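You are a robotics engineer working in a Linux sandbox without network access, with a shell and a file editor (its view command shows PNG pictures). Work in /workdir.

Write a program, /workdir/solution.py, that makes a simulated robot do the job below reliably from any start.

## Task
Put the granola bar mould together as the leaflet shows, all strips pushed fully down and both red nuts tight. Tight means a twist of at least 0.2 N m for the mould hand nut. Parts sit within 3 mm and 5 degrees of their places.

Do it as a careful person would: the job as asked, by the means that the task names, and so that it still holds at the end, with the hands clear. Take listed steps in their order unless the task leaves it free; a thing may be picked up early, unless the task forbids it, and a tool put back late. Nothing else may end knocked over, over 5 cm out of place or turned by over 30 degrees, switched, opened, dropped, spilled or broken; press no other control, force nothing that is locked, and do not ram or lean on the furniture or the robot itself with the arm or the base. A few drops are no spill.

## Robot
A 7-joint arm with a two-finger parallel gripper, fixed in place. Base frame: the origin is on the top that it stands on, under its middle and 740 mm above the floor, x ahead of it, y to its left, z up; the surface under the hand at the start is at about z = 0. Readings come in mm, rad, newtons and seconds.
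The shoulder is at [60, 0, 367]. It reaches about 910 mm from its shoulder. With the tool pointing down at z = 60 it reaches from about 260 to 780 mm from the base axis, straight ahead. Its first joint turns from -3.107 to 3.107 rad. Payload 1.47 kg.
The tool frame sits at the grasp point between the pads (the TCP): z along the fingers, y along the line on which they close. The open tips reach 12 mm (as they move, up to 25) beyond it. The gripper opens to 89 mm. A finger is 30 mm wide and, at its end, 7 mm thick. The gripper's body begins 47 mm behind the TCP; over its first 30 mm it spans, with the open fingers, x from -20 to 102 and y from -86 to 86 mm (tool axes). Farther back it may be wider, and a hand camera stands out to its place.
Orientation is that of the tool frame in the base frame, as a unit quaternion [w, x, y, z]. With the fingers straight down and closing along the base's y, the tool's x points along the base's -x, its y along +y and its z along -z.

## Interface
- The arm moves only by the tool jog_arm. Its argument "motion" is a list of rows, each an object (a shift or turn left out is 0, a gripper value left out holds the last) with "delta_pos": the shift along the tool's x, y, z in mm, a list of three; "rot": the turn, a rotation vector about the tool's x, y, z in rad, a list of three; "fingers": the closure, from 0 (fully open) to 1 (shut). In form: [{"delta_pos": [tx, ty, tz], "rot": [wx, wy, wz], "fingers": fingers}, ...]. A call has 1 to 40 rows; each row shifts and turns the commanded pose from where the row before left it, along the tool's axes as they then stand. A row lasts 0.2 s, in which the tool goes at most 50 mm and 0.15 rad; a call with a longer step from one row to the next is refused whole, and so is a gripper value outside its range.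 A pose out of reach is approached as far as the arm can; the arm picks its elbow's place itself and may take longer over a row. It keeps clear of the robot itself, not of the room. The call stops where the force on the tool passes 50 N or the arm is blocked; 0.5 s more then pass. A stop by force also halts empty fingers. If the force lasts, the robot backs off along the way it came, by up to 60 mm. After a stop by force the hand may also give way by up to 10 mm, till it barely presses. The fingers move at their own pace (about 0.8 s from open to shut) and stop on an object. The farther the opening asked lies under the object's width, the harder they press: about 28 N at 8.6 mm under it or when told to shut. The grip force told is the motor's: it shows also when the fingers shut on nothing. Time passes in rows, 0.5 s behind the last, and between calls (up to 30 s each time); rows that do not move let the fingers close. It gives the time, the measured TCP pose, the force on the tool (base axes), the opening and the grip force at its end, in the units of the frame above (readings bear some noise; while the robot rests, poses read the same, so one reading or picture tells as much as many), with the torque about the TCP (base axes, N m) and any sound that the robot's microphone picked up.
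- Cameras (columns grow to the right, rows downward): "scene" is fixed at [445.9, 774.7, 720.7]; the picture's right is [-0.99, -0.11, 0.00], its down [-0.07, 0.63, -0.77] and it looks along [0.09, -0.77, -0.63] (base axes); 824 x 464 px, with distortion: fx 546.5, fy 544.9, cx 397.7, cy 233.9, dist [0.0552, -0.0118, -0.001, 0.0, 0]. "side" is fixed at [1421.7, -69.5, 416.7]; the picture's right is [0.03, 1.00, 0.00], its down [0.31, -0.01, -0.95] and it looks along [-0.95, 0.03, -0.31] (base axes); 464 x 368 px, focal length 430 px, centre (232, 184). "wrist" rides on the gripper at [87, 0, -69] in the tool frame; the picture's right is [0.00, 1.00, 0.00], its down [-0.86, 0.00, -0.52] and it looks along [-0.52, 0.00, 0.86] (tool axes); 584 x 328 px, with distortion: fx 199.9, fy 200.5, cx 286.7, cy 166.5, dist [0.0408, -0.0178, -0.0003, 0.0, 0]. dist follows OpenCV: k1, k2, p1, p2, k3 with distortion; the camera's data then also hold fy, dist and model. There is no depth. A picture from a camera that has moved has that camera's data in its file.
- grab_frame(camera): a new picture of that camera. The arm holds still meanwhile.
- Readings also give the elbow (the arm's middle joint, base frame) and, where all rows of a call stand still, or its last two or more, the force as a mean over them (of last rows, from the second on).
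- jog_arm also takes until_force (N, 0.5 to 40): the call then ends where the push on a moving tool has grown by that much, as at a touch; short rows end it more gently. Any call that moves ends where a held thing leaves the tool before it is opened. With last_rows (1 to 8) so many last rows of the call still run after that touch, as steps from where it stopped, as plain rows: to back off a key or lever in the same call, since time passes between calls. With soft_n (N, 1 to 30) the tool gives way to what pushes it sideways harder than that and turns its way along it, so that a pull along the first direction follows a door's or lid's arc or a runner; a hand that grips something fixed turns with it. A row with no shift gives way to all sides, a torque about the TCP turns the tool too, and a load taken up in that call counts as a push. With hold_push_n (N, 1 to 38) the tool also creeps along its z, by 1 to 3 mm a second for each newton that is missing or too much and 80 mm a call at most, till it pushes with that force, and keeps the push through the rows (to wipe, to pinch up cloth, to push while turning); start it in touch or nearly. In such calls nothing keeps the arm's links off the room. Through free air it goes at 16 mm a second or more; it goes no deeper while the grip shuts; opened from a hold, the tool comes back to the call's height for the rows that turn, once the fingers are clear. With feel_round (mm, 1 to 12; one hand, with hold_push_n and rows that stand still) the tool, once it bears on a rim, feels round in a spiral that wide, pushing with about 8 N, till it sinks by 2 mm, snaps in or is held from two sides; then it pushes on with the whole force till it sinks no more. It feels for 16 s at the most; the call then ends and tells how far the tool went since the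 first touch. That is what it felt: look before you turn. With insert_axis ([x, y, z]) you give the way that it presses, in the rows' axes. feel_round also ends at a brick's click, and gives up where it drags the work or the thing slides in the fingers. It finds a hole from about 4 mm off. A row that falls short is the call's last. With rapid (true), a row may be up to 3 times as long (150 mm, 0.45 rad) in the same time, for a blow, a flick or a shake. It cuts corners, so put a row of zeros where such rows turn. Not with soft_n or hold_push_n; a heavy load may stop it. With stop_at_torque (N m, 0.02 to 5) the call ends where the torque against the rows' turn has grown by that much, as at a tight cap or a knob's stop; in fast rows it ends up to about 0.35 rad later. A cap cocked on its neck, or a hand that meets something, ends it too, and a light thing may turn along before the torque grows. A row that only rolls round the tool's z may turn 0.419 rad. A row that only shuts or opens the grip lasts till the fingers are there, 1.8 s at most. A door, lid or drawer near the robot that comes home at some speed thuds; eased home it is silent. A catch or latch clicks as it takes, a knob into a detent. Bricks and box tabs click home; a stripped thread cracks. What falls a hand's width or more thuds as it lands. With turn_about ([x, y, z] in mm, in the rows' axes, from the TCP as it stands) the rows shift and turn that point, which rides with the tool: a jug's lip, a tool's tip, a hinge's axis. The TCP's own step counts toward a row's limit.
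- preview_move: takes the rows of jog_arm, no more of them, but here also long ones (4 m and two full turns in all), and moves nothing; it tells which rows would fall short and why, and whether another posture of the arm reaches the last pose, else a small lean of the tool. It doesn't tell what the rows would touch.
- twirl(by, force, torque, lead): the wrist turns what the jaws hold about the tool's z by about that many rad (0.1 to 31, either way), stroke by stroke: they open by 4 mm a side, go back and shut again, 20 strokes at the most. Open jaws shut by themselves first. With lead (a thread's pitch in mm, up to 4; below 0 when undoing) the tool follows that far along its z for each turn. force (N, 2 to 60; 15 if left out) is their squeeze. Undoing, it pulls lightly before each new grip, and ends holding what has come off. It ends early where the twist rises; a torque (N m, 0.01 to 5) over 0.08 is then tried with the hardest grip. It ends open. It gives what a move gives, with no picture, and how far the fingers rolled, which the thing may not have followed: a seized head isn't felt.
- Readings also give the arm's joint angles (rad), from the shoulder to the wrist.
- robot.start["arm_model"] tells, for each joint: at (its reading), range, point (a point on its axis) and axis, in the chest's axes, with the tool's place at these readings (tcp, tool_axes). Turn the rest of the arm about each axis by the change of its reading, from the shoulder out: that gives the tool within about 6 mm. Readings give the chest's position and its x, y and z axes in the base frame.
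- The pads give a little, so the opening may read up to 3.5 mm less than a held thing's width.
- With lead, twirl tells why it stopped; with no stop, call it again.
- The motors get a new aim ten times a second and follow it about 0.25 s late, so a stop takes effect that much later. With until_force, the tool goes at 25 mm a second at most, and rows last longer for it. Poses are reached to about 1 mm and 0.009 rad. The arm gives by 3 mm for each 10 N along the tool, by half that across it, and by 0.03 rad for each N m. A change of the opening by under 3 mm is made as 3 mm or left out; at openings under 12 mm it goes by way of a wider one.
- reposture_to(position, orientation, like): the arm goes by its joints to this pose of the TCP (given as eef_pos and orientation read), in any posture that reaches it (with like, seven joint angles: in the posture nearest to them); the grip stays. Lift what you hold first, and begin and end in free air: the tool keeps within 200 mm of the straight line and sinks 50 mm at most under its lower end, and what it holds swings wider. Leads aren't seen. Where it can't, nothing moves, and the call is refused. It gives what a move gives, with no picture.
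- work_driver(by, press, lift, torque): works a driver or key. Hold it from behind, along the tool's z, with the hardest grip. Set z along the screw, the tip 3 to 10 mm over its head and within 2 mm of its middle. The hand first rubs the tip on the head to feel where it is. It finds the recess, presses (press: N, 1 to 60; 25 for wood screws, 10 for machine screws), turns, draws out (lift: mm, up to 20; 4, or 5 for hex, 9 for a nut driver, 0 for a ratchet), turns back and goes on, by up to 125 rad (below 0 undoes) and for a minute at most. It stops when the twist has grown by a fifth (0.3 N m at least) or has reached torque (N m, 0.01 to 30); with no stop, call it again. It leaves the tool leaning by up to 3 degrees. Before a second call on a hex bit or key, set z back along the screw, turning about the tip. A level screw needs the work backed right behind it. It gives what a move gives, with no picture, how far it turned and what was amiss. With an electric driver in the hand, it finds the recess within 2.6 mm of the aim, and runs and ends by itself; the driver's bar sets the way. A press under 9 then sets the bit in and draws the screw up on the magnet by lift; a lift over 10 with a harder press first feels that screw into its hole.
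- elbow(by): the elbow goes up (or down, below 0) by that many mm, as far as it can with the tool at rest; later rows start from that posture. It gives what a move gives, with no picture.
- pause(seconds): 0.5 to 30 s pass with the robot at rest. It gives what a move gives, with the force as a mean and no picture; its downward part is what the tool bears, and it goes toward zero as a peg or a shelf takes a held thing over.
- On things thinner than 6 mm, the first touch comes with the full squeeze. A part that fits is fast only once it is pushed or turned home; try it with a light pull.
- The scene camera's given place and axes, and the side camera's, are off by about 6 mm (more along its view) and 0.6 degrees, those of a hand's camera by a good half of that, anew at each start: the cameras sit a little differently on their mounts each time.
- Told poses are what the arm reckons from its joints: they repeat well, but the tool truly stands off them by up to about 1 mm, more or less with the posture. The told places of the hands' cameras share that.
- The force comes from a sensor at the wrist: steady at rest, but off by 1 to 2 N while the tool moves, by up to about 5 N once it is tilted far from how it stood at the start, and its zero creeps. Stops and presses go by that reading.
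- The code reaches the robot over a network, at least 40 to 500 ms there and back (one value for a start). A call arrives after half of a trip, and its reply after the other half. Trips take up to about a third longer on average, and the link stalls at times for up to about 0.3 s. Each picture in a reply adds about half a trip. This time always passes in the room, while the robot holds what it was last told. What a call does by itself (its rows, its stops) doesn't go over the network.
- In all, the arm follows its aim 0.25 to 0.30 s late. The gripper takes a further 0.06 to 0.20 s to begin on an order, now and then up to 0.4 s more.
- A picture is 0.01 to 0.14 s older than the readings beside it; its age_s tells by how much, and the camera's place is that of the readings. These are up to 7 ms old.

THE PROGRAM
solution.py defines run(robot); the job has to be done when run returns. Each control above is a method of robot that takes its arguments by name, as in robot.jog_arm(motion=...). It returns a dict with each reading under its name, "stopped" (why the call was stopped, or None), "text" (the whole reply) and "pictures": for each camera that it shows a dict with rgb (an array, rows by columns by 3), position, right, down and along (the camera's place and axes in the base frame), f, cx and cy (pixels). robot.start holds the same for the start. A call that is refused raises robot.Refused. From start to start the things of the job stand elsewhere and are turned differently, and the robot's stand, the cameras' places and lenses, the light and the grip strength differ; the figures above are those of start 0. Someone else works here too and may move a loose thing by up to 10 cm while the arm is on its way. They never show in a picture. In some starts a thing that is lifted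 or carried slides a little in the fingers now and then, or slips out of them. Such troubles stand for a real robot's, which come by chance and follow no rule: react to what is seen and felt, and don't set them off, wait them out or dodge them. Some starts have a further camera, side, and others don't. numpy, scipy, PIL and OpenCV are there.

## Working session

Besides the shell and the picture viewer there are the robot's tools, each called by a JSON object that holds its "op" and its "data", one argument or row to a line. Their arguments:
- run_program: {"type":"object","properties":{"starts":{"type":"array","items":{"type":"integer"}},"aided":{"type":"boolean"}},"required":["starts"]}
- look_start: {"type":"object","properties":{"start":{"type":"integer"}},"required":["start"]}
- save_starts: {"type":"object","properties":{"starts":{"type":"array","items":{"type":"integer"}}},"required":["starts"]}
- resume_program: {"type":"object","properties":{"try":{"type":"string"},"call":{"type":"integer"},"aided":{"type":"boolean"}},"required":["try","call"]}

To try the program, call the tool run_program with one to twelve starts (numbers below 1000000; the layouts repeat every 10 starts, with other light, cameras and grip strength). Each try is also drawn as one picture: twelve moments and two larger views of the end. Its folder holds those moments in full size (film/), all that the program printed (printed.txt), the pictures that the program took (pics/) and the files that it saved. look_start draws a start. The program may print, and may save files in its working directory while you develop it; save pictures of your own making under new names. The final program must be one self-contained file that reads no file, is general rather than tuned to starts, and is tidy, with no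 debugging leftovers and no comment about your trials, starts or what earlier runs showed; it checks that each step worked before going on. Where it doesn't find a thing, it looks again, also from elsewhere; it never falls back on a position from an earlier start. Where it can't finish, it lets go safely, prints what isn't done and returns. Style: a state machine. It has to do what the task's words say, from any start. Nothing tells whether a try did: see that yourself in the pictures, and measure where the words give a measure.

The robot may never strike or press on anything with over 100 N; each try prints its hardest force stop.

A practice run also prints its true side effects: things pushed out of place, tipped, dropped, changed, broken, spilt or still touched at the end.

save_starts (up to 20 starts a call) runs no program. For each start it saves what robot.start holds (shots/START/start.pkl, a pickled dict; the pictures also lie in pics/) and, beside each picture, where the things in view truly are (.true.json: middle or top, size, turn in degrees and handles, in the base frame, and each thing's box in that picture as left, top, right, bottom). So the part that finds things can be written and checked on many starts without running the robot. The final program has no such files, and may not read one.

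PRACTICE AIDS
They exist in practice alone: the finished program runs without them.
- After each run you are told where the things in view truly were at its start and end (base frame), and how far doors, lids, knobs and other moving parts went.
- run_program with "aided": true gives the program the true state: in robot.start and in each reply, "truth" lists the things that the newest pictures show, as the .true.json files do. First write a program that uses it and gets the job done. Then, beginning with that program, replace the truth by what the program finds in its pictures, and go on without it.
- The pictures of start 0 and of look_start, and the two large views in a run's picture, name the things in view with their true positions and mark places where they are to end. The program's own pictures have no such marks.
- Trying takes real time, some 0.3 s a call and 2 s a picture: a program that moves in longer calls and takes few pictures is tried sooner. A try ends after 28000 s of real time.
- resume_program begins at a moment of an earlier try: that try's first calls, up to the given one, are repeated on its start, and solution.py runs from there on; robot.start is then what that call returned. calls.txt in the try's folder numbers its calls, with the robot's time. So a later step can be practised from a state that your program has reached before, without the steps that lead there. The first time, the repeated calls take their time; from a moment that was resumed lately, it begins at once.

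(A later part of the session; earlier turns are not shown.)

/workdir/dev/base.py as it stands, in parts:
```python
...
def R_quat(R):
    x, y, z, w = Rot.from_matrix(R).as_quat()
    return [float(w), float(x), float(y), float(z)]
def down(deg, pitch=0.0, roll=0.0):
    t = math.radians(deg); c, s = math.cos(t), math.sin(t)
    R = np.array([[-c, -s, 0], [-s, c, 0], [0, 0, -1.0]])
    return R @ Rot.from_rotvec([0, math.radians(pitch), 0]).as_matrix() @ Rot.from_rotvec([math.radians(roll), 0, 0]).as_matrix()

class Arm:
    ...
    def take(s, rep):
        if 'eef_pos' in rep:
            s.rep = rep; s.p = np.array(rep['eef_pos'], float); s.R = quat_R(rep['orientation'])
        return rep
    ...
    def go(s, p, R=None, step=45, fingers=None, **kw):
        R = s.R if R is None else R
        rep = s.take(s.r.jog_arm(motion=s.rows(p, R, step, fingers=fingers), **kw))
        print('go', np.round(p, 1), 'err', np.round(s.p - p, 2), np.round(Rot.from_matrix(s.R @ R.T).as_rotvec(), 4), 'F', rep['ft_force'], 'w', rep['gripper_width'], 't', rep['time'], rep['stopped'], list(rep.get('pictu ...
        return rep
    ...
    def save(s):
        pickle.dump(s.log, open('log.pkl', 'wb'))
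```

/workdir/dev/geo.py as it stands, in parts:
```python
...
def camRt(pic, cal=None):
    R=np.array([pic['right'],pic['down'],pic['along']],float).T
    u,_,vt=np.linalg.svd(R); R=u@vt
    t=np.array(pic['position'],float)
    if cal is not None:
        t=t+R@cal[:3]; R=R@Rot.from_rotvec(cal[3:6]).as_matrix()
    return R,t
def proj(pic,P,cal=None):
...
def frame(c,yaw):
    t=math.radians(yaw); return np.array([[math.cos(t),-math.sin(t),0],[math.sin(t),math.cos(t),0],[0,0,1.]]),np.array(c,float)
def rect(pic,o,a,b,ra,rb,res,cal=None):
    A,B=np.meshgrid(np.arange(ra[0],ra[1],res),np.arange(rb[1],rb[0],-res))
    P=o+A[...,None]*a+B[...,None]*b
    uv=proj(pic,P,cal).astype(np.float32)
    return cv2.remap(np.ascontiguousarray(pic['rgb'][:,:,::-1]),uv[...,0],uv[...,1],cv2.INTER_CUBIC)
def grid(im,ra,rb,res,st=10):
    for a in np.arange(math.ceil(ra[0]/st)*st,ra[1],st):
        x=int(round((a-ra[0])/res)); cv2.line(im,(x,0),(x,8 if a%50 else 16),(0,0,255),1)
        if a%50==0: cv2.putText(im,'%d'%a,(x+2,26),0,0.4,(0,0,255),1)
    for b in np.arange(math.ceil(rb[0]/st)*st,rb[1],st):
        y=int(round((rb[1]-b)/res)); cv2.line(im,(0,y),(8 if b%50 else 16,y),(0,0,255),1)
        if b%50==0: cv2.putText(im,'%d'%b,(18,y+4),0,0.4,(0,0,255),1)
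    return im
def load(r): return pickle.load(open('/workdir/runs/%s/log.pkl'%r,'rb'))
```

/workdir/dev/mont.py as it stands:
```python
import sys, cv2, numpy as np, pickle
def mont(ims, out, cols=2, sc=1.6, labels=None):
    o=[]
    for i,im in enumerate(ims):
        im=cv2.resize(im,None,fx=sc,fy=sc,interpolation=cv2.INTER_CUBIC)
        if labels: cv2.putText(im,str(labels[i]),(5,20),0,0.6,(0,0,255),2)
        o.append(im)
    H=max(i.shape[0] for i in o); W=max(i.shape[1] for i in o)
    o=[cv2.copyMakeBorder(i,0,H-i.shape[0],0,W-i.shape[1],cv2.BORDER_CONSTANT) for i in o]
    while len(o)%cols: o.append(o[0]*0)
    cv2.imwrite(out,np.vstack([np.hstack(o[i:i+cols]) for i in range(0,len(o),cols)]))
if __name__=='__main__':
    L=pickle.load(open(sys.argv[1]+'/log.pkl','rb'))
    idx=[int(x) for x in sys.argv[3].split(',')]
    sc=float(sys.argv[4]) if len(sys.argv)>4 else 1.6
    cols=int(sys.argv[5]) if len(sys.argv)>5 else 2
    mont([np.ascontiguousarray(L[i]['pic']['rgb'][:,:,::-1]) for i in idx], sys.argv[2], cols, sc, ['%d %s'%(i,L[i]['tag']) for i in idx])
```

```bash
cd /workdir; cat runs/004_start0/printed.txt | cut -c1-190 | grep -v -e '^chest' -e '^elbow'
```

```text
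go [460.8 -44.9 380. ] err [ 0.  -0.3  0.7] [-0.002 -0.002 -0.002] F [0.2, 0.0, 0.0] w 88.8 t 1.1 None []
repo     t 4.0 err [-0.1 -0.2 -0.2] [0.0023 0.0055 0.004 ] [-0.236, -0.016, 0.103, 2.049, 0.003, 1.112, 0.649] [-0.1, -0.2, 0.1] [0.03, -0.03, 0.0]
pause    t 5.2 err [-0.2 -0.1  0.2] [ 0.0034  0.0029 -0.0005] [-0.236, -0.017, 0.103, 2.051, 0.005, 1.11, 0.651] [-0.2, 0.0, 0.2] [0.01, -0.03, 0.0]
pause    t 6.5 err [-0.2 -0.1  0.2] [ 0.0034  0.0029 -0.0005] [-0.236, -0.017, 0.103, 2.051, 0.005, 1.11, 0.651] [-0.1, -0.1, 0.1] [0.02, -0.02, 0.0]
move     t 8.3 err [ 0.  -0.1 -0.1] [ 0.0008  0.0018 -0.0005] [-0.25, 0.134, 0.066, 2.466, -0.019, 0.545, 0.62] [-0.1, -0.3, 0.1] [0.05, -0.02, 0.0]
pause    t 9.6 err [0.  0.3 0. ] [-0.0026 -0.0011 -0.0005] [-0.248, 0.133, 0.066, 2.468, -0.021, 0.541, 0.623] [-0.2, -0.3, 0.0] [0.05, -0.03, 0.0]
pause    t 10.8 err [ 0.   0.3 -0.1] [-0.0026 -0.0011 -0.0005] [-0.248, 0.133, 0.066, 2.468, -0.021, 0.541, 0.623] [-0.1, -0.2, 0.1] [0.04, -0.02, 0.0]
pause    t 13.6 err [ 0.   0.3 -0.1] [-0.0026 -0.0011 -0.0005] [-0.248, 0.133, 0.066, 2.468, -0.021, 0.541, 0.623] [0.0, -0.1, 0.2] [0.02, 0.0, 0.0]
move     t 15.4 err [-0.4 -0.1 -0.2] [-0.0018  0.0008 -0.0005] [-0.152, 0.281, -0.028, 2.471, 0.016, 0.391, 0.595] [0.1, 0.0, 0.3] [0.0, 0.01, 0.0]
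pause    t 16.8 err [-0.3 -0.2 -0.2] [-0.0018  0.0008 -0.0005] [-0.152, 0.281, -0.028, 2.471, 0.016, 0.391, 0.595] [0.1, 0.0, 0.2] [0.0, 0.02, 0.0]
pause    t 18.3 err [-0.3 -0.2 -0.1] [-0.0018  0.0008 -0.0005] [-0.152, 0.281, -0.028, 2.471, 0.016, 0.391, 0.595] [0.2, -0.1, 0.1] [0.01, 0.03, 0.0]
move     t 20.1 err [0.5 0.5 0.1] [-0.0018  0.0008 -0.0005] [-0.07, 0.353, -0.01, 2.349, 0.005, 0.44, 0.702] [-0.2, 0.0, -0.2] [0.01, -0.02, -0.01]
pause    t 21.3 err [0.4 0.4 0.1] [-0.0018  0.0008 -0.0005] [-0.07, 0.353, -0.01, 2.351, 0.005, 0.44, 0.702] [0.0, -0.1, 0.0] [0.03, 0.0, 0.0]
move     t 22.3 err [0.2 0.4 0.1] [-0.0018  0.0008 -0.0005] [-0.07, 0.353, -0.01, 2.351, 0.005, 0.44, 0.702] [0.1, 0.0, -0.2] [0.01, 0.02, -0.01]
move     t 23.2 err [0.  0.5 0.1] [-0.0018  0.0008 -0.0005] [-0.07, 0.353, -0.01, 2.351, 0.005, 0.44, 0.702] [-0.1, -0.1, -0.1] [0.02, -0.01, -0.01]
move     t 24.2 err [-0.2  0.5  0.1] [-0.0018  0.0008 -0.0005] [-0.07, 0.353, -0.01, 2.351, 0.005, 0.44, 0.702] [-0.2, 0.0, -0.2] [0.0, -0.03, -0.01]
move     t 25.2 err [-0.4  0.4  0.1] [-0.0018  0.0008 -0.0005] [-0.07, 0.353, -0.01, 2.351, 0.005, 0.44, 0.702] [0.0, -0.1, -0.2] [0.02, 0.0, -0.01]
move     t 26.2 err [-0.6  0.4  0.1] [-0.0018  0.0008 -0.0005] [-0.07, 0.353, -0.01, 2.351, 0.005, 0.44, 0.702] [-0.2, -0.1, -0.3] [0.01, -0.04, -0.01]
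move     t 27.1 err [0.  0.8 0.2] [-0.0018  0.0008 -0.0005] [-0.07, 0.354, -0.01, 2.346, 0.005, 0.442, 0.702] [0.0, -0.1, 0.2] [0.02, -0.01, -0.01]
move     t 28.1 err [-0.5  0.5  0.1] [-0.0026 -0.0011 -0.0005] [-0.07, 0.353, -0.012, 2.351, 0.005, 0.44, 0.702] [-0.1, -0.1, 0.3] [0.02, -0.01, -0.01]
move     t 29.1 err [0.1 0.6 0.1] [-0.0026 -0.0011 -0.0005] [-0.07, 0.353, -0.012, 2.351, 0.005, 0.44, 0.702] [-0.2, -0.1, 0.4] [0.02, -0.03, -0.01]
move     t 30.0 err [-0.4  0.  -0.1] [-0.0026 -0.0011 -0.0005] [-0.07, 0.351, -0.012, 2.354, 0.005, 0.438, 0.702] [-0.2, -0.3, 0.2] [0.05, -0.03, -0.01]
move     t 31.1 err [0.1 0.1 0. ] [-0.0018  0.0008 -0.0005] [-0.07, 0.351, -0.012, 2.354, 0.005, 0.438, 0.702] [-0.1, -0.3, 0.0] [0.06, -0.02, -0.01]
move     t 32.0 err [-0.6  0.3 -0.1] [-0.0026 -0.0011 -0.0005] [-0.072, 0.347, -0.012, 2.358, 0.005, 0.436, 0.7] [-0.2, -0.1, 0.2] [0.02, -0.02, -0.01]
move     t 33.0 err [-0.6  0.3 -0.2] [-0.0018  0.0008 -0.0022] [-0.07, 0.351, -0.012, 2.354, 0.005, 0.438, 0.702] [-0.2, -0.1, -0.1] [0.03, -0.03, -0.01]
move     t 34.1 err [-0.6  0.3 -0.2] [-0.0018  0.0008 -0.004 ] [-0.07, 0.351, -0.012, 2.354, 0.005, 0.438, 0.702] [-0.3, -0.2, -0.1] [0.04, -0.04, -0.01]
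move     t 35.0 err [-0.6  0.2 -0.2] [-0.0026 -0.0011  0.0032] [-0.072, 0.351, -0.01, 2.354, 0.003, 0.438, 0.693] [0.0, -0.2, -0.1] [0.03, -0.01, -0.01]
move     t 36.0 err [-0.6  0.2 -0.2] [-0.0026 -0.0011  0.0007] [-0.072, 0.351, -0.01, 2.354, 0.003, 0.438, 0.693] [0.1, -0.2, -0.1] [0.04, 0.0, -0.01]
move     t 37.0 err [-0.6  0.2 -0.2] [-0.0026 -0.0011  0.0024] [-0.072, 0.351, -0.01, 2.354, 0.003, 0.438, 0.693] [0.0, -0.3, 0.0] [0.05, -0.01, -0.01]
move     t 38.0 err [-0.6  0.2 -0.2] [-0.0026 -0.0011  0.0042] [-0.072, 0.351, -0.01, 2.354, 0.003, 0.438, 0.693] [0.1, -0.6, 0.0] [0.09, 0.0, -0.01]
move     t 39.1 err [-0.6  0.2 -0.2] [-0.0026 -0.0011 -0.0041] [-0.07, 0.351, -0.012, 2.354, 0.005, 0.438, 0.702] [0.1, -0.1, 0.1] [0.02, 0.01, -0.01]
move     t 40.1 err [-0.6  0.2 -0.2] [-0.0026 -0.0011 -0.0023] [-0.07, 0.351, -0.012, 2.354, 0.005, 0.438, 0.7] [-0.1, -0.2, 0.3] [0.04, -0.02, -0.01]
move     t 41.0 err [-0.6  0.2 -0.2] [-0.0026 -0.0011 -0.0006] [-0.07, 0.351, -0.012, 2.354, 0.005, 0.438, 0.7] [-0.1, -0.3, 0.2] [0.04, -0.02, -0.01]
move     t 42.0 err [-0.6  0.2 -0.2] [-0.0026 -0.0011  0.0012] [-0.07, 0.351, -0.012, 2.354, 0.005, 0.438, 0.7] [-0.2, -0.3, 0.2] [0.05, -0.03, -0.01]
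move     t 43.0 err [-0.4  0.4 -0.4] [-0.0018  0.0008 -0.0023] [-0.07, 0.38, -0.012, 2.349, 0.007, 0.412, 0.7] [-0.2, -0.1, 0.1] [0.01, -0.03, 0.0]
move     t 44.0 err [-1.  -0.2  0.1] [-0.0018  0.0008 -0.0023] [-0.07, 0.408, -0.012, 2.347, 0.007, 0.387, 0.698] [-0.1, -0.1, 0.4] [0.01, -0.02, -0.01]
move     t 44.9 err [-0.1  0.1  0.1] [-0.0018  0.0008 -0.0023] [-0.072, 0.44, -0.01, 2.34, 0.009, 0.361, 0.698] [0.1, -0.1, 0.4] [0.03, 0.01, -0.01]
move     t 45.9 err [-0.6 -0.2 -0.8] [-0.0018  0.0008 -0.0023] [-0.072, 0.471, -0.01, 2.337, 0.01, 0.335, 0.696] [0.0, 0.0, 0.1] [0.0, 0.0, -0.01]
pause    t 47.2 err [-0.6 -0.1 -0.5] [-0.0018  0.0008 -0.0023] [-0.072, 0.469, -0.01, 2.337, 0.01, 0.335, 0.696] [0.0, 0.0, 0.0] [0.01, 0.01, -0.01]
move     t 48.9 err [-1.   0.  -0.2] [-0.0026 -0.0011 -0.0023] [-0.129, 0.003, -0.052, 2.442, -0.003, 0.695, 0.607] [0.0, -0.4, 0.1] [0.06, -0.01, 0.0]
move     t 52.1 err [-0.7  0.2  0. ] [-0.0029 -0.0034  0.0005] [-0.129, 0.003, -0.052, 2.443, -0.003, 0.691, -0.965] [0.0, -0.2, 0.2] [0.03, 0.0, 0.0]
pause    t 53.4 err [-0.7  0.2  0. ] [-0.0029 -0.0034  0.0005] [-0.129, 0.003, -0.052, 2.443, -0.003, 0.691, -0.965] [0.0, 0.0, 0.0] [0.0, 0.01, -0.01]
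move     t 56.7 err [-0.8  0.3 -0.3] [ 0.0023  0.0055 -0.0031] [-0.227, 0.935, -0.267, 1.03, 0.229, 1.208, 0.316] [-0.3, -0.4, -0.5] [0.06, -0.04, -0.01]
pause    t 58.0 err [-0.6  0.2  0.1] [ 0.0015  0.0037 -0.0005] [-0.229, 0.934, -0.265, 1.031, 0.229, 1.204, 0.314] [-0.4, -0.2, -0.1] [0.04, -0.06, -0.01]
move     t 60.9 err [ 0.2 -0.7  0.2] [ 0.0008  0.0018 -0.0005] [0.126, 0.141, -0.302, 2.463, 0.08, 0.548, 0.543] [0.1, -0.1, 0.3] [0.01, 0.01, 0.0]
pause    t 62.2 err [ 0.2 -0.7  0.2] [ 0.0008  0.0018 -0.0005] [0.126, 0.141, -0.302, 2.463, 0.08, 0.548, 0.543] [-0.1, -0.2, 0.4] [0.03, -0.01, 0.0]
pause    t 63.4 err [ 0.2 -0.7  0.2] [ 0.0008  0.0018 -0.0005] [0.126, 0.141, -0.302, 2.463, 0.08, 0.548, 0.543] [0.3, -0.3, 0.3] [0.04, 0.05, -0.01]
pause    t 66.2 err [ 0.2 -0.7  0.2] [ 0.0008  0.0018 -0.0005] [0.126, 0.141, -0.302, 2.463, 0.08, 0.548, 0.543] [0.1, -0.1, 0.4] [0.02, 0.01, 0.0]
move     t 68.7 err [-1.1  0.   0.1] [ 0.0015  0.0037 -0.0005] [0.096, 0.29, -0.253, 2.468, 0.185, 0.403, 0.468] [-0.3, -0.4, 0.3] [0.06, -0.03, -0.01]
pause    t 69.9 err [-0.8 -0.1  0.3] [ 0.0015  0.0037 -0.0005] [0.096, 0.29, -0.253, 2.466, 0.185, 0.403, 0.468] [0.1, -0.2, 0.4] [0.03, 0.02, -0.01]
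pause    t 71.2 err [-0.8 -0.1  0.3] [ 0.0015  0.0037 -0.0005] [0.096, 0.29, -0.253, 2.466, 0.185, 0.403, 0.468] [-0.3, -0.2, 0.3] [0.03, -0.03, -0.01]
move     t 73.0 err [-0.2  0.1  0.1] [ 0.0015  0.0037 -0.0005] [0.159, 0.361, -0.225, 2.346, 0.183, 0.452, 0.567] [-0.3, -0.2, 0.4] [0.03, -0.04, -0.01]
pause    t 74.3 err [-0.1  0.   0.2] [ 0.0015  0.0037 -0.0005] [0.159, 0.361, -0.225, 2.347, 0.183, 0.452, 0.567] [-0.3, -0.2, 0.3] [0.03, -0.05, 0.0]
move     t 75.2 err [-0.4  0.   0.1] [ 0.0015  0.0037 -0.0005] [0.159, 0.361, -0.225, 2.347, 0.183, 0.452, 0.567] [-0.3, -0.3, 0.4] [0.05, -0.04, 0.0]
move     t 76.2 err [-0.6  0.   0.1] [ 0.0015  0.0037 -0.0005] [0.159, 0.361, -0.225, 2.347, 0.183, 0.452, 0.567] [-0.4, -0.2, 0.3] [0.03, -0.06, 0.0]
move     t 77.2 err [-0.8  0.   0.1] [ 0.0015  0.0037 -0.0005] [0.159, 0.361, -0.225, 2.347, 0.183, 0.452, 0.567] [-0.4, -0.2, 0.3] [0.04, -0.06, 0.0]
move     t 78.2 err [-1.   0.   0.1] [ 0.0015  0.0037 -0.0005] [0.159, 0.361, -0.225, 2.347, 0.183, 0.452, 0.567] [-0.4, -0.1, 0.4] [0.01, -0.05, 0.0]
move     t 79.2 err [-1.2  0.   0.1] [ 0.0015  0.0037 -0.0005] [0.159, 0.361, -0.225, 2.347, 0.183, 0.452, 0.567] [-0.3, -0.3, 0.4] [0.05, -0.04, -0.01]
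move     t 80.3 err [-0.6  0.1  0.2] [ 0.0015  0.0037 -0.0005] [0.159, 0.363, -0.225, 2.342, 0.185, 0.454, 0.567] [-0.2, -0.2, 0.2] [0.02, -0.03, 0.0]
move     t 81.3 err [-0.2  0.1  0.2] [ 0.0015  0.0037 -0.0005] [0.159, 0.363, -0.225, 2.342, 0.185, 0.454, 0.567] [-0.2, -0.3, 0.2] [0.05, -0.03, -0.01]
move     t 82.3 err [-0.6  0.2  0.4] [ 0.0015  0.0037 -0.0005] [0.159, 0.361, -0.225, 2.347, 0.185, 0.452, 0.567] [-0.2, -0.2, 0.4] [0.02, -0.03, 0.0]
move     t 83.3 err [-1.2 -0.1  0.3] [ 0.0015  0.0037 -0.0005] [0.159, 0.36, -0.225, 2.351, 0.183, 0.45, 0.567] [0.0, -0.4, 0.1] [0.06, 0.01, 0.0]
move     t 84.3 err [-0.6 -0.1  0.4] [ 0.0015  0.0037 -0.0005] [0.159, 0.36, -0.225, 2.351, 0.183, 0.45, 0.567] [0.0, -0.4, 0.1] [0.06, -0.01, 0.0]
move     t 85.2 err [-0.9 -0.1  0. ] [ 0.0008  0.0018 -0.0005] [0.159, 0.358, -0.227, 2.354, 0.183, 0.449, 0.565] [0.1, -0.3, 0.3] [0.04, 0.02, 0.0]
move     t 86.2 err [-1.1  0.1  0.1] [ 0.0015  0.0037 -0.0022] [0.159, 0.36, -0.225, 2.351, 0.183, 0.45, 0.567] [0.1, 0.2, 0.2] [-0.03, 0.02, 0.0]
move     t 87.2 err [-1.1  0.   0.1] [ 0.0015  0.0037 -0.004 ] [0.159, 0.36, -0.225, 2.351, 0.183, 0.45, 0.567] [-0.1, 0.2, 0.4] [-0.02, -0.01, 0.0]
move     t 88.2 err [-1.   0.   0.1] [ 0.0015  0.0037 -0.0057] [0.159, 0.36, -0.225, 2.351, 0.183, 0.45, 0.567] [0.0, 0.2, 0.5] [-0.02, -0.01, 0.0]
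move     t 89.2 err [-1.1  0.   0.1] [0.0015 0.0037 0.0014] [0.157, 0.36, -0.223, 2.351, 0.183, 0.45, 0.559] [0.0, 0.1, 0.1] [-0.02, 0.0, 0.0]
move     t 90.2 err [-1.1  0.   0.1] [0.0015 0.0037 0.0032] [0.157, 0.36, -0.223, 2.351, 0.183, 0.45, 0.559] [-0.1, 0.2, 0.3] [-0.02, -0.02, 0.0]
move     t 91.1 err [-1.1  0.   0.1] [0.0015 0.0037 0.0049] [0.157, 0.36, -0.223, 2.351, 0.183, 0.45, 0.559] [-0.1, 0.2, 0.4] [-0.03, -0.01, 0.0]
move     t 92.1 err [-1.1  0.   0.1] [ 0.0015  0.0037 -0.0022] [0.159, 0.36, -0.225, 2.351, 0.183, 0.45, 0.567] [-0.1, 0.2, 0.2] [-0.02, -0.01, 0.0]
move     t 93.1 err [-1.1  0.   0.1] [ 0.0015  0.0037 -0.0005] [0.159, 0.36, -0.225, 2.351, 0.183, 0.45, 0.567] [-0.1, 0.1, 0.5] [-0.02, -0.01, 0.0]
move     t 94.1 err [-1.1  0.   0.1] [0.0015 0.0037 0.0013] [0.159, 0.36, -0.225, 2.351, 0.183, 0.45, 0.567] [-0.2, 0.0, 0.5] [-0.01, -0.02, 0.0]
move     t 95.1 err [-1.1  0.   0.1] [0.0015 0.0037 0.003 ] [0.159, 0.36, -0.225, 2.351, 0.183, 0.45, 0.567] [-0.3, 0.2, 0.1] [-0.03, -0.04, 0.0]
move     t 96.1 err [-1.5 -0.2  0.2] [ 0.0015  0.0037 -0.0005] [0.15, 0.387, -0.215, 2.347, 0.199, 0.424, 0.555] [-0.4, -0.2, 0.6] [0.03, -0.05, 0.01]
move     t 97.1 err [-0.3 -0.1  0.2] [ 0.0008  0.0018 -0.0005] [0.141, 0.419, -0.201, 2.34, 0.213, 0.4, 0.545] [-0.3, -0.4, 0.3] [0.05, -0.04, 0.0]
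move     t 98.0 err [-0.3  0.   0.8] [ 0.0008  0.0018 -0.0005] [0.131, 0.447, -0.19, 2.335, 0.225, 0.377, 0.534] [-0.3, -0.1, 0.1] [0.02, -0.03, 0.0]
move     t 99.0 err [-1.  -0.3  0.6] [ 0.0015  0.0037 -0.0005] [0.122, 0.476, -0.176, 2.332, 0.239, 0.353, 0.525] [-0.2, -0.1, 0.2] [0.01, -0.03, 0.01]
pause    t 100.4 err [-1.1 -0.1  0.7] [ 0.0015  0.0037 -0.0005] [0.122, 0.476, -0.176, 2.332, 0.239, 0.353, 0.525] [0.1, -0.1, 0.2] [0.02, 0.03, 0.01]
move     t 102.1 err [-1.5 -0.4  0.8] [ 0.0008  0.0018 -0.0005] [0.147, 0.003, -0.33, 2.44, 0.002, 0.702, 0.6] [-0.2, -0.2, 0.3] [0.03, -0.02, 0.0]
move     t 105.3 err [-1.2  0.2 -0.1] [-0.0045  0.0003  0.0023] [0.127, 0.003, -0.307, 2.442, -0.005, 0.696, -0.962] [-0.2, -0.2, 0.3] [0.04, -0.03, 0.0]
pause    t 106.6 err [-1.2  0.2 -0.1] [-0.0045  0.0003 -0.0014] [0.127, 0.003, -0.307, 2.442, -0.005, 0.696, -0.96] [-0.4, -0.2, 0.4] [0.03, -0.04, 0.0]
move     t 109.8 err [-0.8 -0.7  0.6] [ 0.0041  0.0048 -0.005 ] [-0.141, 0.969, -0.443, 1.016, 0.386, 1.237, 0.253] [0.1, 0.0, 0.1] [0.01, 0.01, 0.0]
pause    t 111.1 err [-0.9 -0.2  0.7] [ 0.0034  0.0029 -0.0023] [-0.14, 0.963, -0.443, 1.023, 0.384, 1.232, 0.248] [-0.1, 0.0, 0.1] [0.01, -0.02, 0.0]
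move     t 113.4 err [-1.5 -0.3 -0.4] [ 0.0008  0.0018 -0.0005] [0.433, 0.005, -0.616, 2.443, 0.005, 0.695, 0.599] [-0.9, 0.1, -0.2] [-0.01, -0.11, 0.0]
grip 0.2 70.8 0.1 [461.5, -74.9, 200.0] [-0.2, 0.0, 0.3]
grip 0.4 52.8 0.1 [461.6, -74.9, 200.0] [-0.4, 0.0, 0.3]
grip 0.6 36.0 0.1 [461.5, -74.9, 200.0] [-0.1, 0.0, 0.2]
grip 0.7 26.8 0.0 [462.5, -74.7, 199.8] [0.0, -0.1, 0.6]
grip 0.75 22.0 0.1 [462.5, -74.7, 199.8] [-0.1, 0.0, 0.7]
grip 0.8 18.0 0.0 [462.5, -74.7, 199.8] [-0.2, -0.3, 0.5]
grip 0.85 12.8 0.1 [462.2, -74.7, 199.9] [-0.1, -0.3, 0.3]
grip 0.9 8.0 0.0 [462.2, -74.8, 199.9] [-0.1, -0.2, 0.3]
grip 1.0 0.0 22.2 [462.2, -74.8, 199.8] [0.0, -0.3, 0.5]
grip 0.9 10.0 0.1 [462.2, -74.7, 199.8] [-0.1, -0.3, 0.2]
grip 0.8 18.0 0.0 [462.1, -74.8, 199.7] [0.0, -0.2, 0.5]
grip 1.0 0.0 22.6 [462.2, -75.0, 200.8] [-0.4, 0.2, 0.1]
go [481 -56  60] err [ 0.1  0.2 -0.3] [-0.0034 -0.0029  0.0014] F [0.1, 0.1, 0.2] w 0.0 t 136.1 None []
go [481 -56  20] err [ 0.3  0.2 26.6] [-0.0034 -0.0029  0.0014] F [0.1, -0.1, 0.1] w 0.0 t 137.8 stopped in row 1: the force on the tool passed its limit at 50 N (the readings are from after
time: 137.8
eef_pos: [481.3, -55.8, 46.6]
orientation: [0.001, 0.924, -0.382, 0.002]
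ft_force: [0.1, -0.1, 0.1]
torque: [0.03, 0.02, -0.01]
gripper_width: 0.0
grip_force: 0.1
joint angles: [0.255, 0.517, -0.314, 2.367, 0.506, 0.316, 0.278]
joints allow a turn about the tool's z of: [3.142, -4.538]
stops so far: 1, the hardest at 50 N
stopped in row 1: the force on the tool passed its limit at 50 N (the readings are from after the stop); the commanded pose is now the measured one
time: 139.1
eef_pos: [481.3, -55.9, 46.6]
orientation: [0.001, 0.924, -0.382, 0.002]
ft_force: [-0.2, -0.2, 0.8]
mean force: [-0.18, -0.13, 0.85]
torque: [0.03, -0.04, 0.0]
gripper_width: 0.0
grip_force: 0.0
joint angles: [0.255, 0.517, -0.314, 2.367, 0.508, 0.314, 0.279]
stops so far: 1, the hardest at 50 N
go [481 -56  60] err [-0.7 -0.5 -0.4] [-0.0034 -0.0029  0.0014] F [-0.4, -0.4, -0.3] w 0.0 t 140.1 None []
grip 0.75 22.0 0.0 [480.8, -56.0, 59.6] [-0.4, -0.3, 0.0]
go [481 -56  20] err [ 0.8 -0.1 27.3] [-0.0034 -0.0029  0.0014] F [-0.3, 0.1, 0.4] w 22.0 t 143.8 stopped in row 8: the force on the tool changed by as much as was asked; the commanded pose 
time: 143.8
eef_pos: [481.8, -56.1, 47.3]
orientation: [0.001, 0.924, -0.382, 0.002]
ft_force: [-0.3, 0.1, 0.4]
torque: [0.0, -0.04, 0.0]
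gripper_width: 22.0
grip_force: 0.1
joint angles: [0.255, 0.515, -0.314, 2.367, 0.503, 0.316, 0.281]
joints allow a turn about the tool's z of: [3.142, -4.538]
stops so far: 1, the hardest at 50 N
stopped in row 8: the force on the tool changed by as much as was asked; the commanded pose now lies on the row's line, as far along as the tool got
go [481 -56  60] err [-0.9 -0.2  0. ] [ 0.0041  0.0048 -0.0005] F [0.4, 0.1, 0.1] w 22.0 t 144.8 None []
grip 0.5 44.8 0.0 [479.9, -56.4, 59.8] [-0.2, 0.1, -0.2]
go [463 -74  60] err [ 0.  -0.1  0.2] [ 0.0026  0.0011 -0.0005] F [0.1, -0.3, 0.2] w 44.8 t 147.3 None []
go [463 -74  20] err [ 0.8 -0.2 25.5] [-0.0018  0.0008 -0.0005] F [-0.2, -0.5, 0.7] w 44.8 t 150.1 stopped in row 10: the force on the tool changed by as much as was asked; the commanded pos
time: 150.1
eef_pos: [463.8, -74.2, 45.5]
orientation: [0.001, 0.924, -0.383, 0.0]
ft_force: [-0.2, -0.5, 0.7]
torque: [0.07, 0.02, 0.0]
gripper_width: 44.8
grip_force: 0.0
joint angles: [0.204, 0.492, -0.304, 2.416, 0.517, 0.288, 0.22]
joints allow a turn about the tool's z of: [3.316, -4.538]
stops so far: 1, the hardest at 50 N
stopped in row 10: the force on the tool changed by as much as was asked; the commanded pose now lies on the row's line, as far along as the tool got
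go [463 -74 160] err [-1.2  0.3  0.4] [-0.0026 -0.0011 -0.0005] F [-0.1, -0.3, 0.1] w 44.8 t 151.6 None []
```

```bash
cd /workdir; cat >> dev/geo.py <<'EOF'

from scipy.optimize import least_squares
from scipy.ndimage import map_coordinates
def seg(a,b,step=3.0,trim=1.5):
    a=np.array(a,float); b=np.array(b,float); L=np.linalg.norm(b-a)
    n=max(1,int(round((L-2*trim)/step)))
    s=(trim+(L-2*trim)*(np.arange(n)+.5)/n)/L
    return a+s[:,None]*(b-a)
def find_edges(img,uv,n,reach,pol):
    s=np.arange(-reach-1.5,reach+1.51,0.25)
    t=np.stack([-n[:,1],n[:,0]],-1)
    prof=0
    for k in (-1,0,1):
        q=uv[:,None]+s[None,:,None]*n[:,None]+k*t[:,None]
        prof=prof+map_coordinates(img,[q[...,1],q[...,0]],order=1,mode='nearest')/3
    g=(prof[:,4:]-prof[:,:-4]); s=s[2:-2]
    g=np.where(pol[:,None]==0,np.abs(g),g*pol[:,None])
    gg=g*np.exp(-.5*(s/(reach*.9))**2); gg[:,:4]=0; gg[:,-4:]=0
    i=gg.argmax(1).clip(4,len(s)-5); r=np.arange(len(i))
    idx=i[:,None]+np.arange(-4,5); w=np.maximum(g[r[:,None],idx]-.5*g[r,i][:,None],0)+1e-9
    d=(w*s[idx]).sum(1)/w.sum(1)
    return d,g[r,i]
EOF
cat > dev/fit1.py <<'EOF'
from geo import *
L=load('003_start0'); L2=load('002_start0')
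E=[L[i] for i in (6,7,8,9,10,11,12,13,15,16,17,18)]+[L2[i] for i in (0,7,8,9,10,11)]
names=['cx','cy','cz','rx','ry','rz','fs','x','y','yaw','h','pitch','gw','gl','hl','hw','bias']
x0=np.array([0,0,0,0,0,0,0,463,-74,135,18,52,3,98,125,75,0.])
def model(x):
    h,p,gw,gl,hl,hw=x[10:16]; P=[];N=[];K=[]
    s=np.linspace(-.96,.96,48)
    for c in (-p,0,p):
        for sg in (-1,1):
            P+=[np.stack([s*gl,s*0+c+sg*gw,s*0+h],1)]; N+=[np.tile([0,sg,0],(len(s),1))]; K+=[0]*len(s)
            t=np.array([-1.2,0,1.2]); P+=[np.stack([t*0+sg*gl,c+t,t*0+h],1)]; N+=[np.tile([sg,0,0],(3,1))]; K+=[0]*3
    for sg in (-1,1):
        P+=[np.stack([s*hl,s*0+sg*hw,s*0+h],1)]; N+=[np.tile([0,-sg,0],(len(s),1))]; K+=[1]*len(s)
        P+=[np.stack([s*0+sg*hl,s*hw,s*0+h],1)]; N+=[np.tile([-sg,0,0],(len(s),1))]; K+=[1]*len(s)
    P=np.vstack(P);N=np.vstack(N).astype(float)
    F,o=frame([x[7],x[8],0],x[9])
    return P@F.T+o,N@F.T,np.array(K)
x=x0.copy()
for reach in (9,6,4,2.5,2,2):
    P,N,K=model(x); T=np.cross(N,[0,0,1]); obs=[]
    for e in E:
        pic=e['pic']; uv=proj(pic,P,x[:7]); t=proj(pic,P+T*.5,x[:7])-uv; t/=np.linalg.norm(t,axis=1)[:,None]+1e-9
        n=np.stack([-t[:,1],t[:,0]],1); n*=np.sign(((proj(pic,P+N*.5,x[:7])-uv)*n).sum(1))[:,None]
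        g=pic['rgb'].astype(np.float32).mean(2)
        C=camRt(pic,x[:7])[1]
        d,s=find_edges(g,uv,n,reach,np.ones(len(uv)))
        ok=(uv[:,0]>8)&(uv[:,0]<576)&(uv[:,1]>5)&(uv[:,1]<322)&(s>12)&((K==0)|(((C-P)*N).sum(1)>0))
        obs.append((ok,uv+d[:,None]*n,n))
    def res(x):
        P,N,K=model(x); r=[]
        for e,(ok,m,n) in zip(E,obs):
            r.append((((proj(e['pic'],P,x[:7])-m)*n).sum(1)-x[16])[ok])
        return np.concatenate(r)
    s=least_squares(res,x,loss='cauchy',f_scale=reach/8,x_scale='jac'); x=s.x
    print(reach,np.median(np.abs(s.fun)),dict(zip(names,np.round(x,4).tolist())))
P,N,K=model(x)
for e,(ok,m,n) in zip(E,obs):
    def r1(y):
        z=x.copy(); z[7:11]+=y; return (((proj(e['pic'],model(z)[0],x[:7])-m)*n).sum(1)-x[16])[ok]
    s=least_squares(r1,np.zeros(4),loss='cauchy',f_scale=.25)
    print(e['p'],s.x,np.median(np.abs(s.fun)),ok.sum())
np.save('/workdir/dev/cal0.npy',x)
EOF
cd dev; time python3 fit1.py
```

```text
9 0.26268130127923633 {'cx': 2.2806, 'cy': -10.8732, 'cz': 20.0233, 'rx': 0.0028, 'ry': 0.0008, 'rz': -0.0053, 'fs': 0.0048, 'x': 463.5766, 'y': -73.3507, 'yaw': 135.156, 'h': -1.2138, 'pitch': 51.9049, 'gw': 2.8492, 'gl': 98.142, 'hl': 125.3008, 'hw': 74.893, 'bias': -0.2568}
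6 0.25189389114254646 {'cx': 2.396, 'cy': -12.6761, 'cz': 23.3293, 'rx': 0.0024, 'ry': 0.0006, 'rz': -0.0057, 'fs': 0.0028, 'x': 463.5339, 'y': -73.3037, 'yaw': 135.1863, 'h': -4.5227, 'pitch': 51.9212, 'gw': 2.9069, 'gl': 98.0741, 'hl': 125.2397, 'hw': 74.8216, 'bias': -0.2085}
4 0.23660550743698064 {'cx': 2.3419, 'cy': -13.8187, 'cz': 25.4267, 'rx': 0.0026, 'ry': 0.0007, 'rz': -0.0054, 'fs': 0.0026, 'x': 463.524, 'y': -73.3125, 'yaw': 135.1594, 'h': -6.8673, 'pitch': 51.8878, 'gw': 2.8933, 'gl': 98.0397, 'hl': 125.2179, 'hw': 74.861, 'bias': -0.2151}
2.5 0.21842818688014512 {'cx': 2.2693, 'cy': -14.2376, 'cz': 26.472, 'rx': 0.0029, 'ry': 0.0009, 'rz': -0.0049, 'fs': 0.0016, 'x': 463.5089, 'y': -73.3285, 'yaw': 135.118, 'h': -7.8457, 'pitch': 51.8534, 'gw': 2.8642, 'gl': 98.0413, 'hl': 125.209, 'hw': 74.9267, 'bias': -0.2203}
2 0.21166444599248851 {'cx': 2.2471, 'cy': -13.8699, 'cz': 25.937, 'rx': 0.0029, 'ry': 0.001, 'rz': -0.0048, 'fs': 0.0015, 'x': 463.4969, 'y': -73.3425, 'yaw': 135.1049, 'h': -7.1919, 'pitch': 51.8304, 'gw': 2.8337, 'gl': 98.0325, 'hl': 125.2227, 'hw': 74.9513, 'bias': -0.2306}
2 0.21296190833454648 {'cx': 2.2542, 'cy': -13.7532, 'cz': 25.7469, 'rx': 0.0029, 'ry': 0.001, 'rz': -0.0048, 'fs': 0.0015, 'x': 463.4947, 'y': -73.346, 'yaw': 135.1053, 'h': -6.972, 'pitch': 51.8265, 'gw': 2.8279, 'gl': 98.0342, 'hl': 125.2294, 'hw': 74.9558, 'bias': -0.2319}
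[ 421.  -117.2  119.5] [-0.214 -0.152  0.092 -0.075] 0.1401524183586657 308
[448.6 -87.9  60. ] [-0.383 -0.158  0.081  0.15 ] 0.28600570045329743 402
[477.7 -60.   50.5] [0.151 0.129 0.063 0.035] 0.23486107632444392 339
[462.1 -74.  149.9] [ 0.035  0.073  0.034 -0.172] 0.15696189050586618 422
[464.  -74.3 149.2] [-0.169  0.306 -0.029 -0.217] 0.18441094750873083 423
[463.4 -74.1  50. ] [ 0.147  0.101  0.018 -0.342] 0.3142219180397312 361
[462.6 -73.2 150.3] [-0.054  0.082 -0.042 -0.311] 0.164141018895511 423
[398.9 -10.5 149.7] [-0.074  0.074 -0.05  -0.253] 0.14992290122528235 280
[462.5 -73.5 149. ] [-0.286  0.336 -0.042  0.08 ] 0.18648668768434104 424
[462.5 -74.9 150. ] [ 0.066  0.102 -0.055  0.132] 0.3073628333469096 415
[463.7 -73.8  59.5] [-0.148 -0.078  0.023  0.243] 0.21251764665165662 354
[462.8 -74.6 180.4] [ 0.06   0.036 -0.034 -0.249] 0.1406484232949469 420
[519.9 -60.2 329.8] [ 0.105 -0.109 -0.052 -0.318] 0.10047816376064392 490
[463.5 -74.9 219.8] [ 0.024  0.106 -0.026 -0.09 ] 0.16729646338925944 430
[462.6 -73.5 139.7] [ 0.151 -0.133  0.052 -0.215] 0.17007175466780428 425
[463.  -74.8  79.9] [ 0.104  0.022  0.038 -0.027] 0.17687059326536922 363
[463.7 -74.5 179.3] [-0.324  0.129 -0.028 -0.212] 0.15631926476407423 429
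[440.1 -50.6 140.1] [-0.426  0.192 -0.03  -0.283] 0.18477459253525522 373
real	0m3.614s
user	0m5.241s
sys	0m0.217s
```

```bash
cd /workdir/dev; sed -i 's/return np.concatenate(r)$/return np.concatenate(r+[[(x[10]-18)*100,x[6]*1e4]])/' fit1.py; sed -i "s/loss='cauchy',f_scale=reach\/8/loss='soft_l1',f_scale=reach\/12/" fit1.py; python3 fit1.py | head -6 | tail -1; python3 - <<'EOF'
from geo import *
L=load('003_start0'); L2=load('002_start0')
x=np.load('cal0.npy'); cal=x[:7]
F,o=frame([x[7],x[8],0],x[9])
ims=[]
def G(e,o,a,b,ra,rb,res): 
    return grid(rect(e['pic'],o,a,b,ra,rb,res,cal),ra,rb,res)
ims.append(G(L2[9],o,F[:,0],F[:,2],(-135,-85),(-5,115),0.15))
ims.append(G(L2[9],o,F[:,0],F[:,2],(85,135),(-5,115),0.15))
ims.append(G(L[13],o+110*F[:,0],F[:,1],F[:,2],(-25,25),(-5,115),0.15))
ims.append(G(L2[13],o-110*F[:,0],F[:,1],F[:,2],(-25,25),(-5,115),0.15))
ims.append(G(L2[13],o-125*F[:,0],F[:,1],F[:,2],(-80,-30),(-15,105),0.15))
mont(ims,'../v/a.png',5,1)
ims=[G(L[8],o+[0,0,18],F[:,0],F[:,1],(70,110),(-67,-37),0.07),G(L[8],o+[0,0,18],F[:,0],F[:,1],(-110,-70),(-67,-37),0.07),G(L[11],o+[0,0,18],F[:,0],F[:,1],(-110,-70),(-15,15),0.07),
G(L[17],o+[0,0,18],F[:,0],F[:,1],(70,110),(37,67),0.07),G(L[17],o+[0,0,18],F[:,0],F[:,1],(-110,-70),(37,67),0.07),G(L[11],o+[0,0,18],F[:,0],F[:,1],(-110,-70),(37,67),0.07)]
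mont(ims,'../v/b.png',3,1)
EOF
```

```text
2 0.2264608614730602 {'cx': 2.384, 'cy': -1.0018, 'cz': 4.3513, 'rx': 0.0022, 'ry': 0.0006, 'rz': -0.0052, 'fs': 0.0001, 'x': 463.488, 'y': -73.3623, 'yaw': 135.1385, 'h': 18.0, 'pitch': 51.9245, 'gw': 2.9308, 'gl': 98.2038, 'hl': 125.3223, 'hw': 74.8961, 'bias': -0.1639}
```

View /workdir/v/a.png

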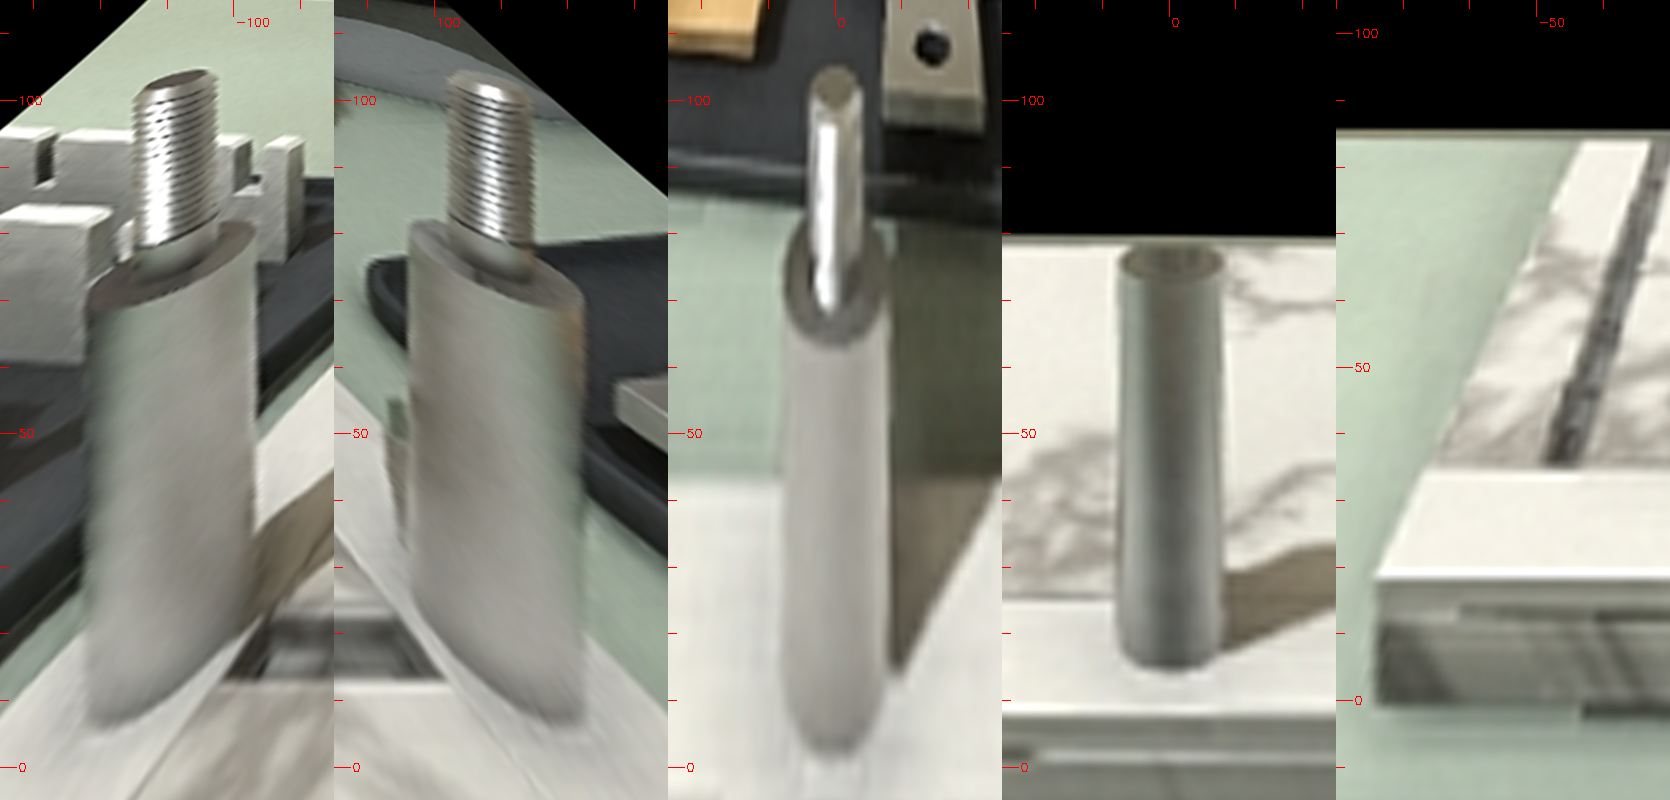

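View /workdir/v/b.png

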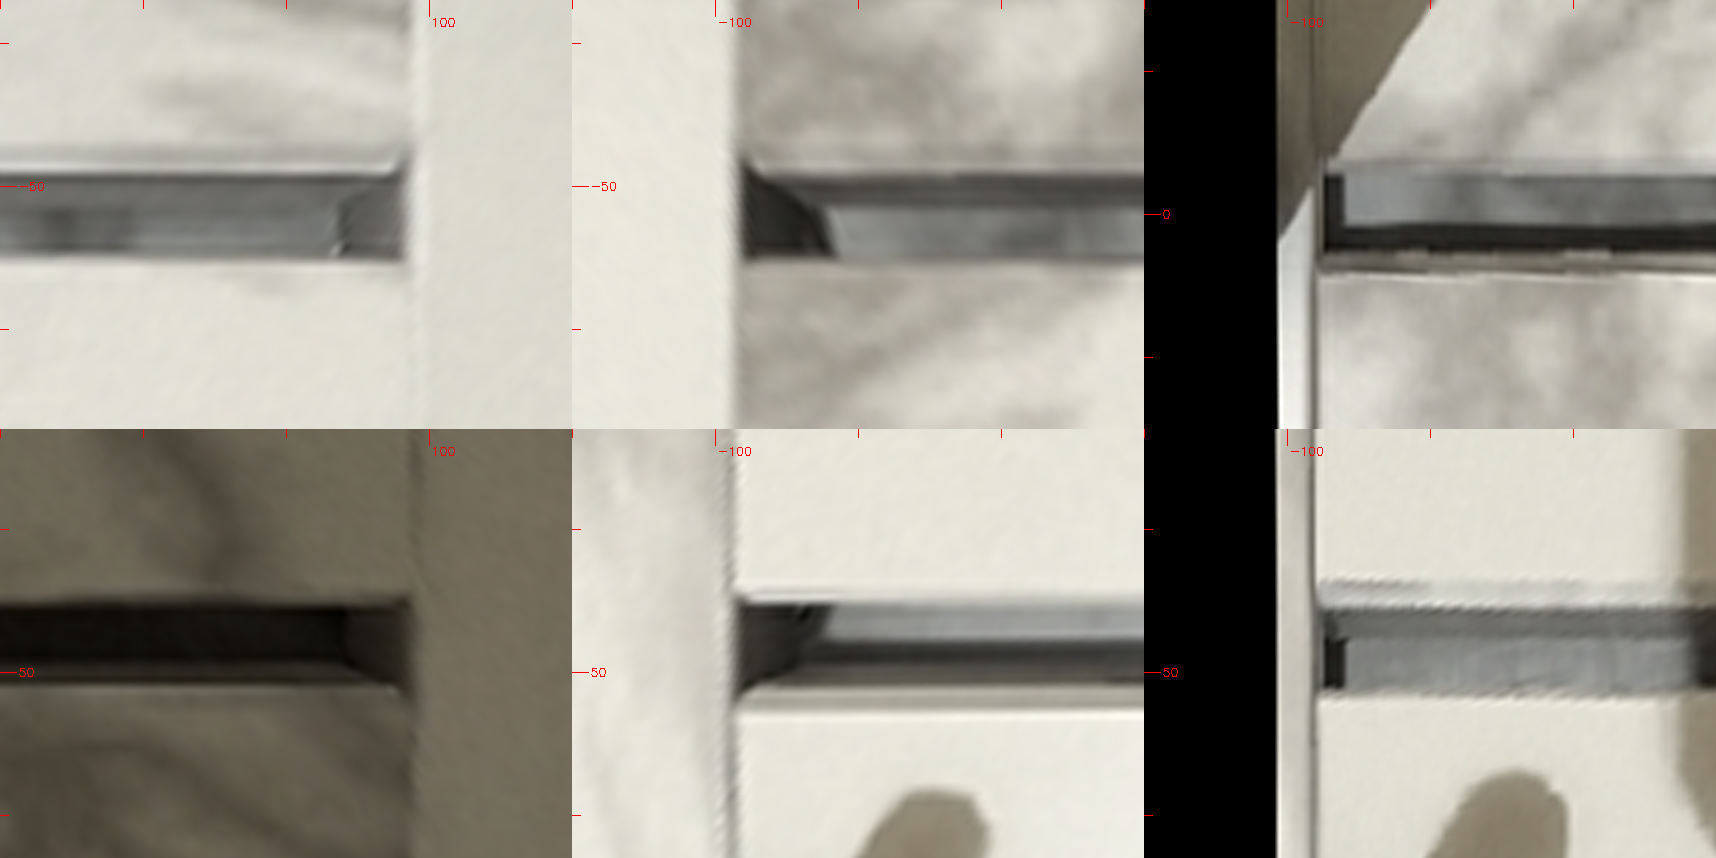

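```bash
cd /workdir; cat > dev/e4.py <<'EOF'
def run(robot):
    a = Arm(robot)
    r = a.go([a.p[0], a.p[1], 380])
    r = a.take(robot.reposture_to(position=[520, -60, 330], orientation=R_quat(down(135)), like=[-0.13, 0.1, 0, 1.9, 0, 1.1, 0.65]))
    S = np.array([687., -257, 0]); t = math.radians(132); U = np.array([math.cos(t), math.sin(t), 0]); V = np.array([math.sin(t), -math.cos(t), 0]); Z = np.array([0, 0, 1.])
    def at(u, v, z, th, pitch=0, roll=0, tag='', c=S):
        a.go(c + u * U + v * V + z * Z, down(th, pitch, roll)); a.pause = a.take(robot.pause(seconds=.5)); a.pic(tag=tag); print(a.rep['joint angles'], a.rep['elbow'])
    at(40, 0, 180, 132)
    at(40, -90, 100, 132)
    at(0, -90, 75, 132)
    at(40, 90, 75, 132)
    at(40, 0, 180, 132)
    at(40, 0, 180, 222)
    at(20, -60, 75, 222)
    at(0, -90, 70, 222)
    at(40, 30, 70, 222)
    at(50, 110, 70, 222)
    at(40, 0, 180, 222)
    at(40, 0, 180, 132)
    at(0, -100, 180, 42)
    at(0, -110, 70, 42)
    at(40, -130, 70, 42)
    at(-40, -130, 70, 42)
    at(0, -130, 60, 42, -25)
    at(0, -60, 180, 42)
    at(0, -60, 180, 132)
    S = np.array([463., -74, 0]); U = np.array([-.7071, .7071, 0]); V = np.array([.7071, .7071, 0])
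    at(0, 0, 200, 135, c=S)
    at(0, 0, 200, 135, 25, c=S)
    at(0, 0, 200, 135, -20, c=S)
    at(0, 0, 200, 135, 0, 25, c=S)
    at(0, 0, 200, 135, 0, -25, c=S)
    at(0, 0, 200, 135, c=S)
    a.save()
EOF
cat dev/base.py dev/e4.py > solution.py
```

```text
(no output)
```

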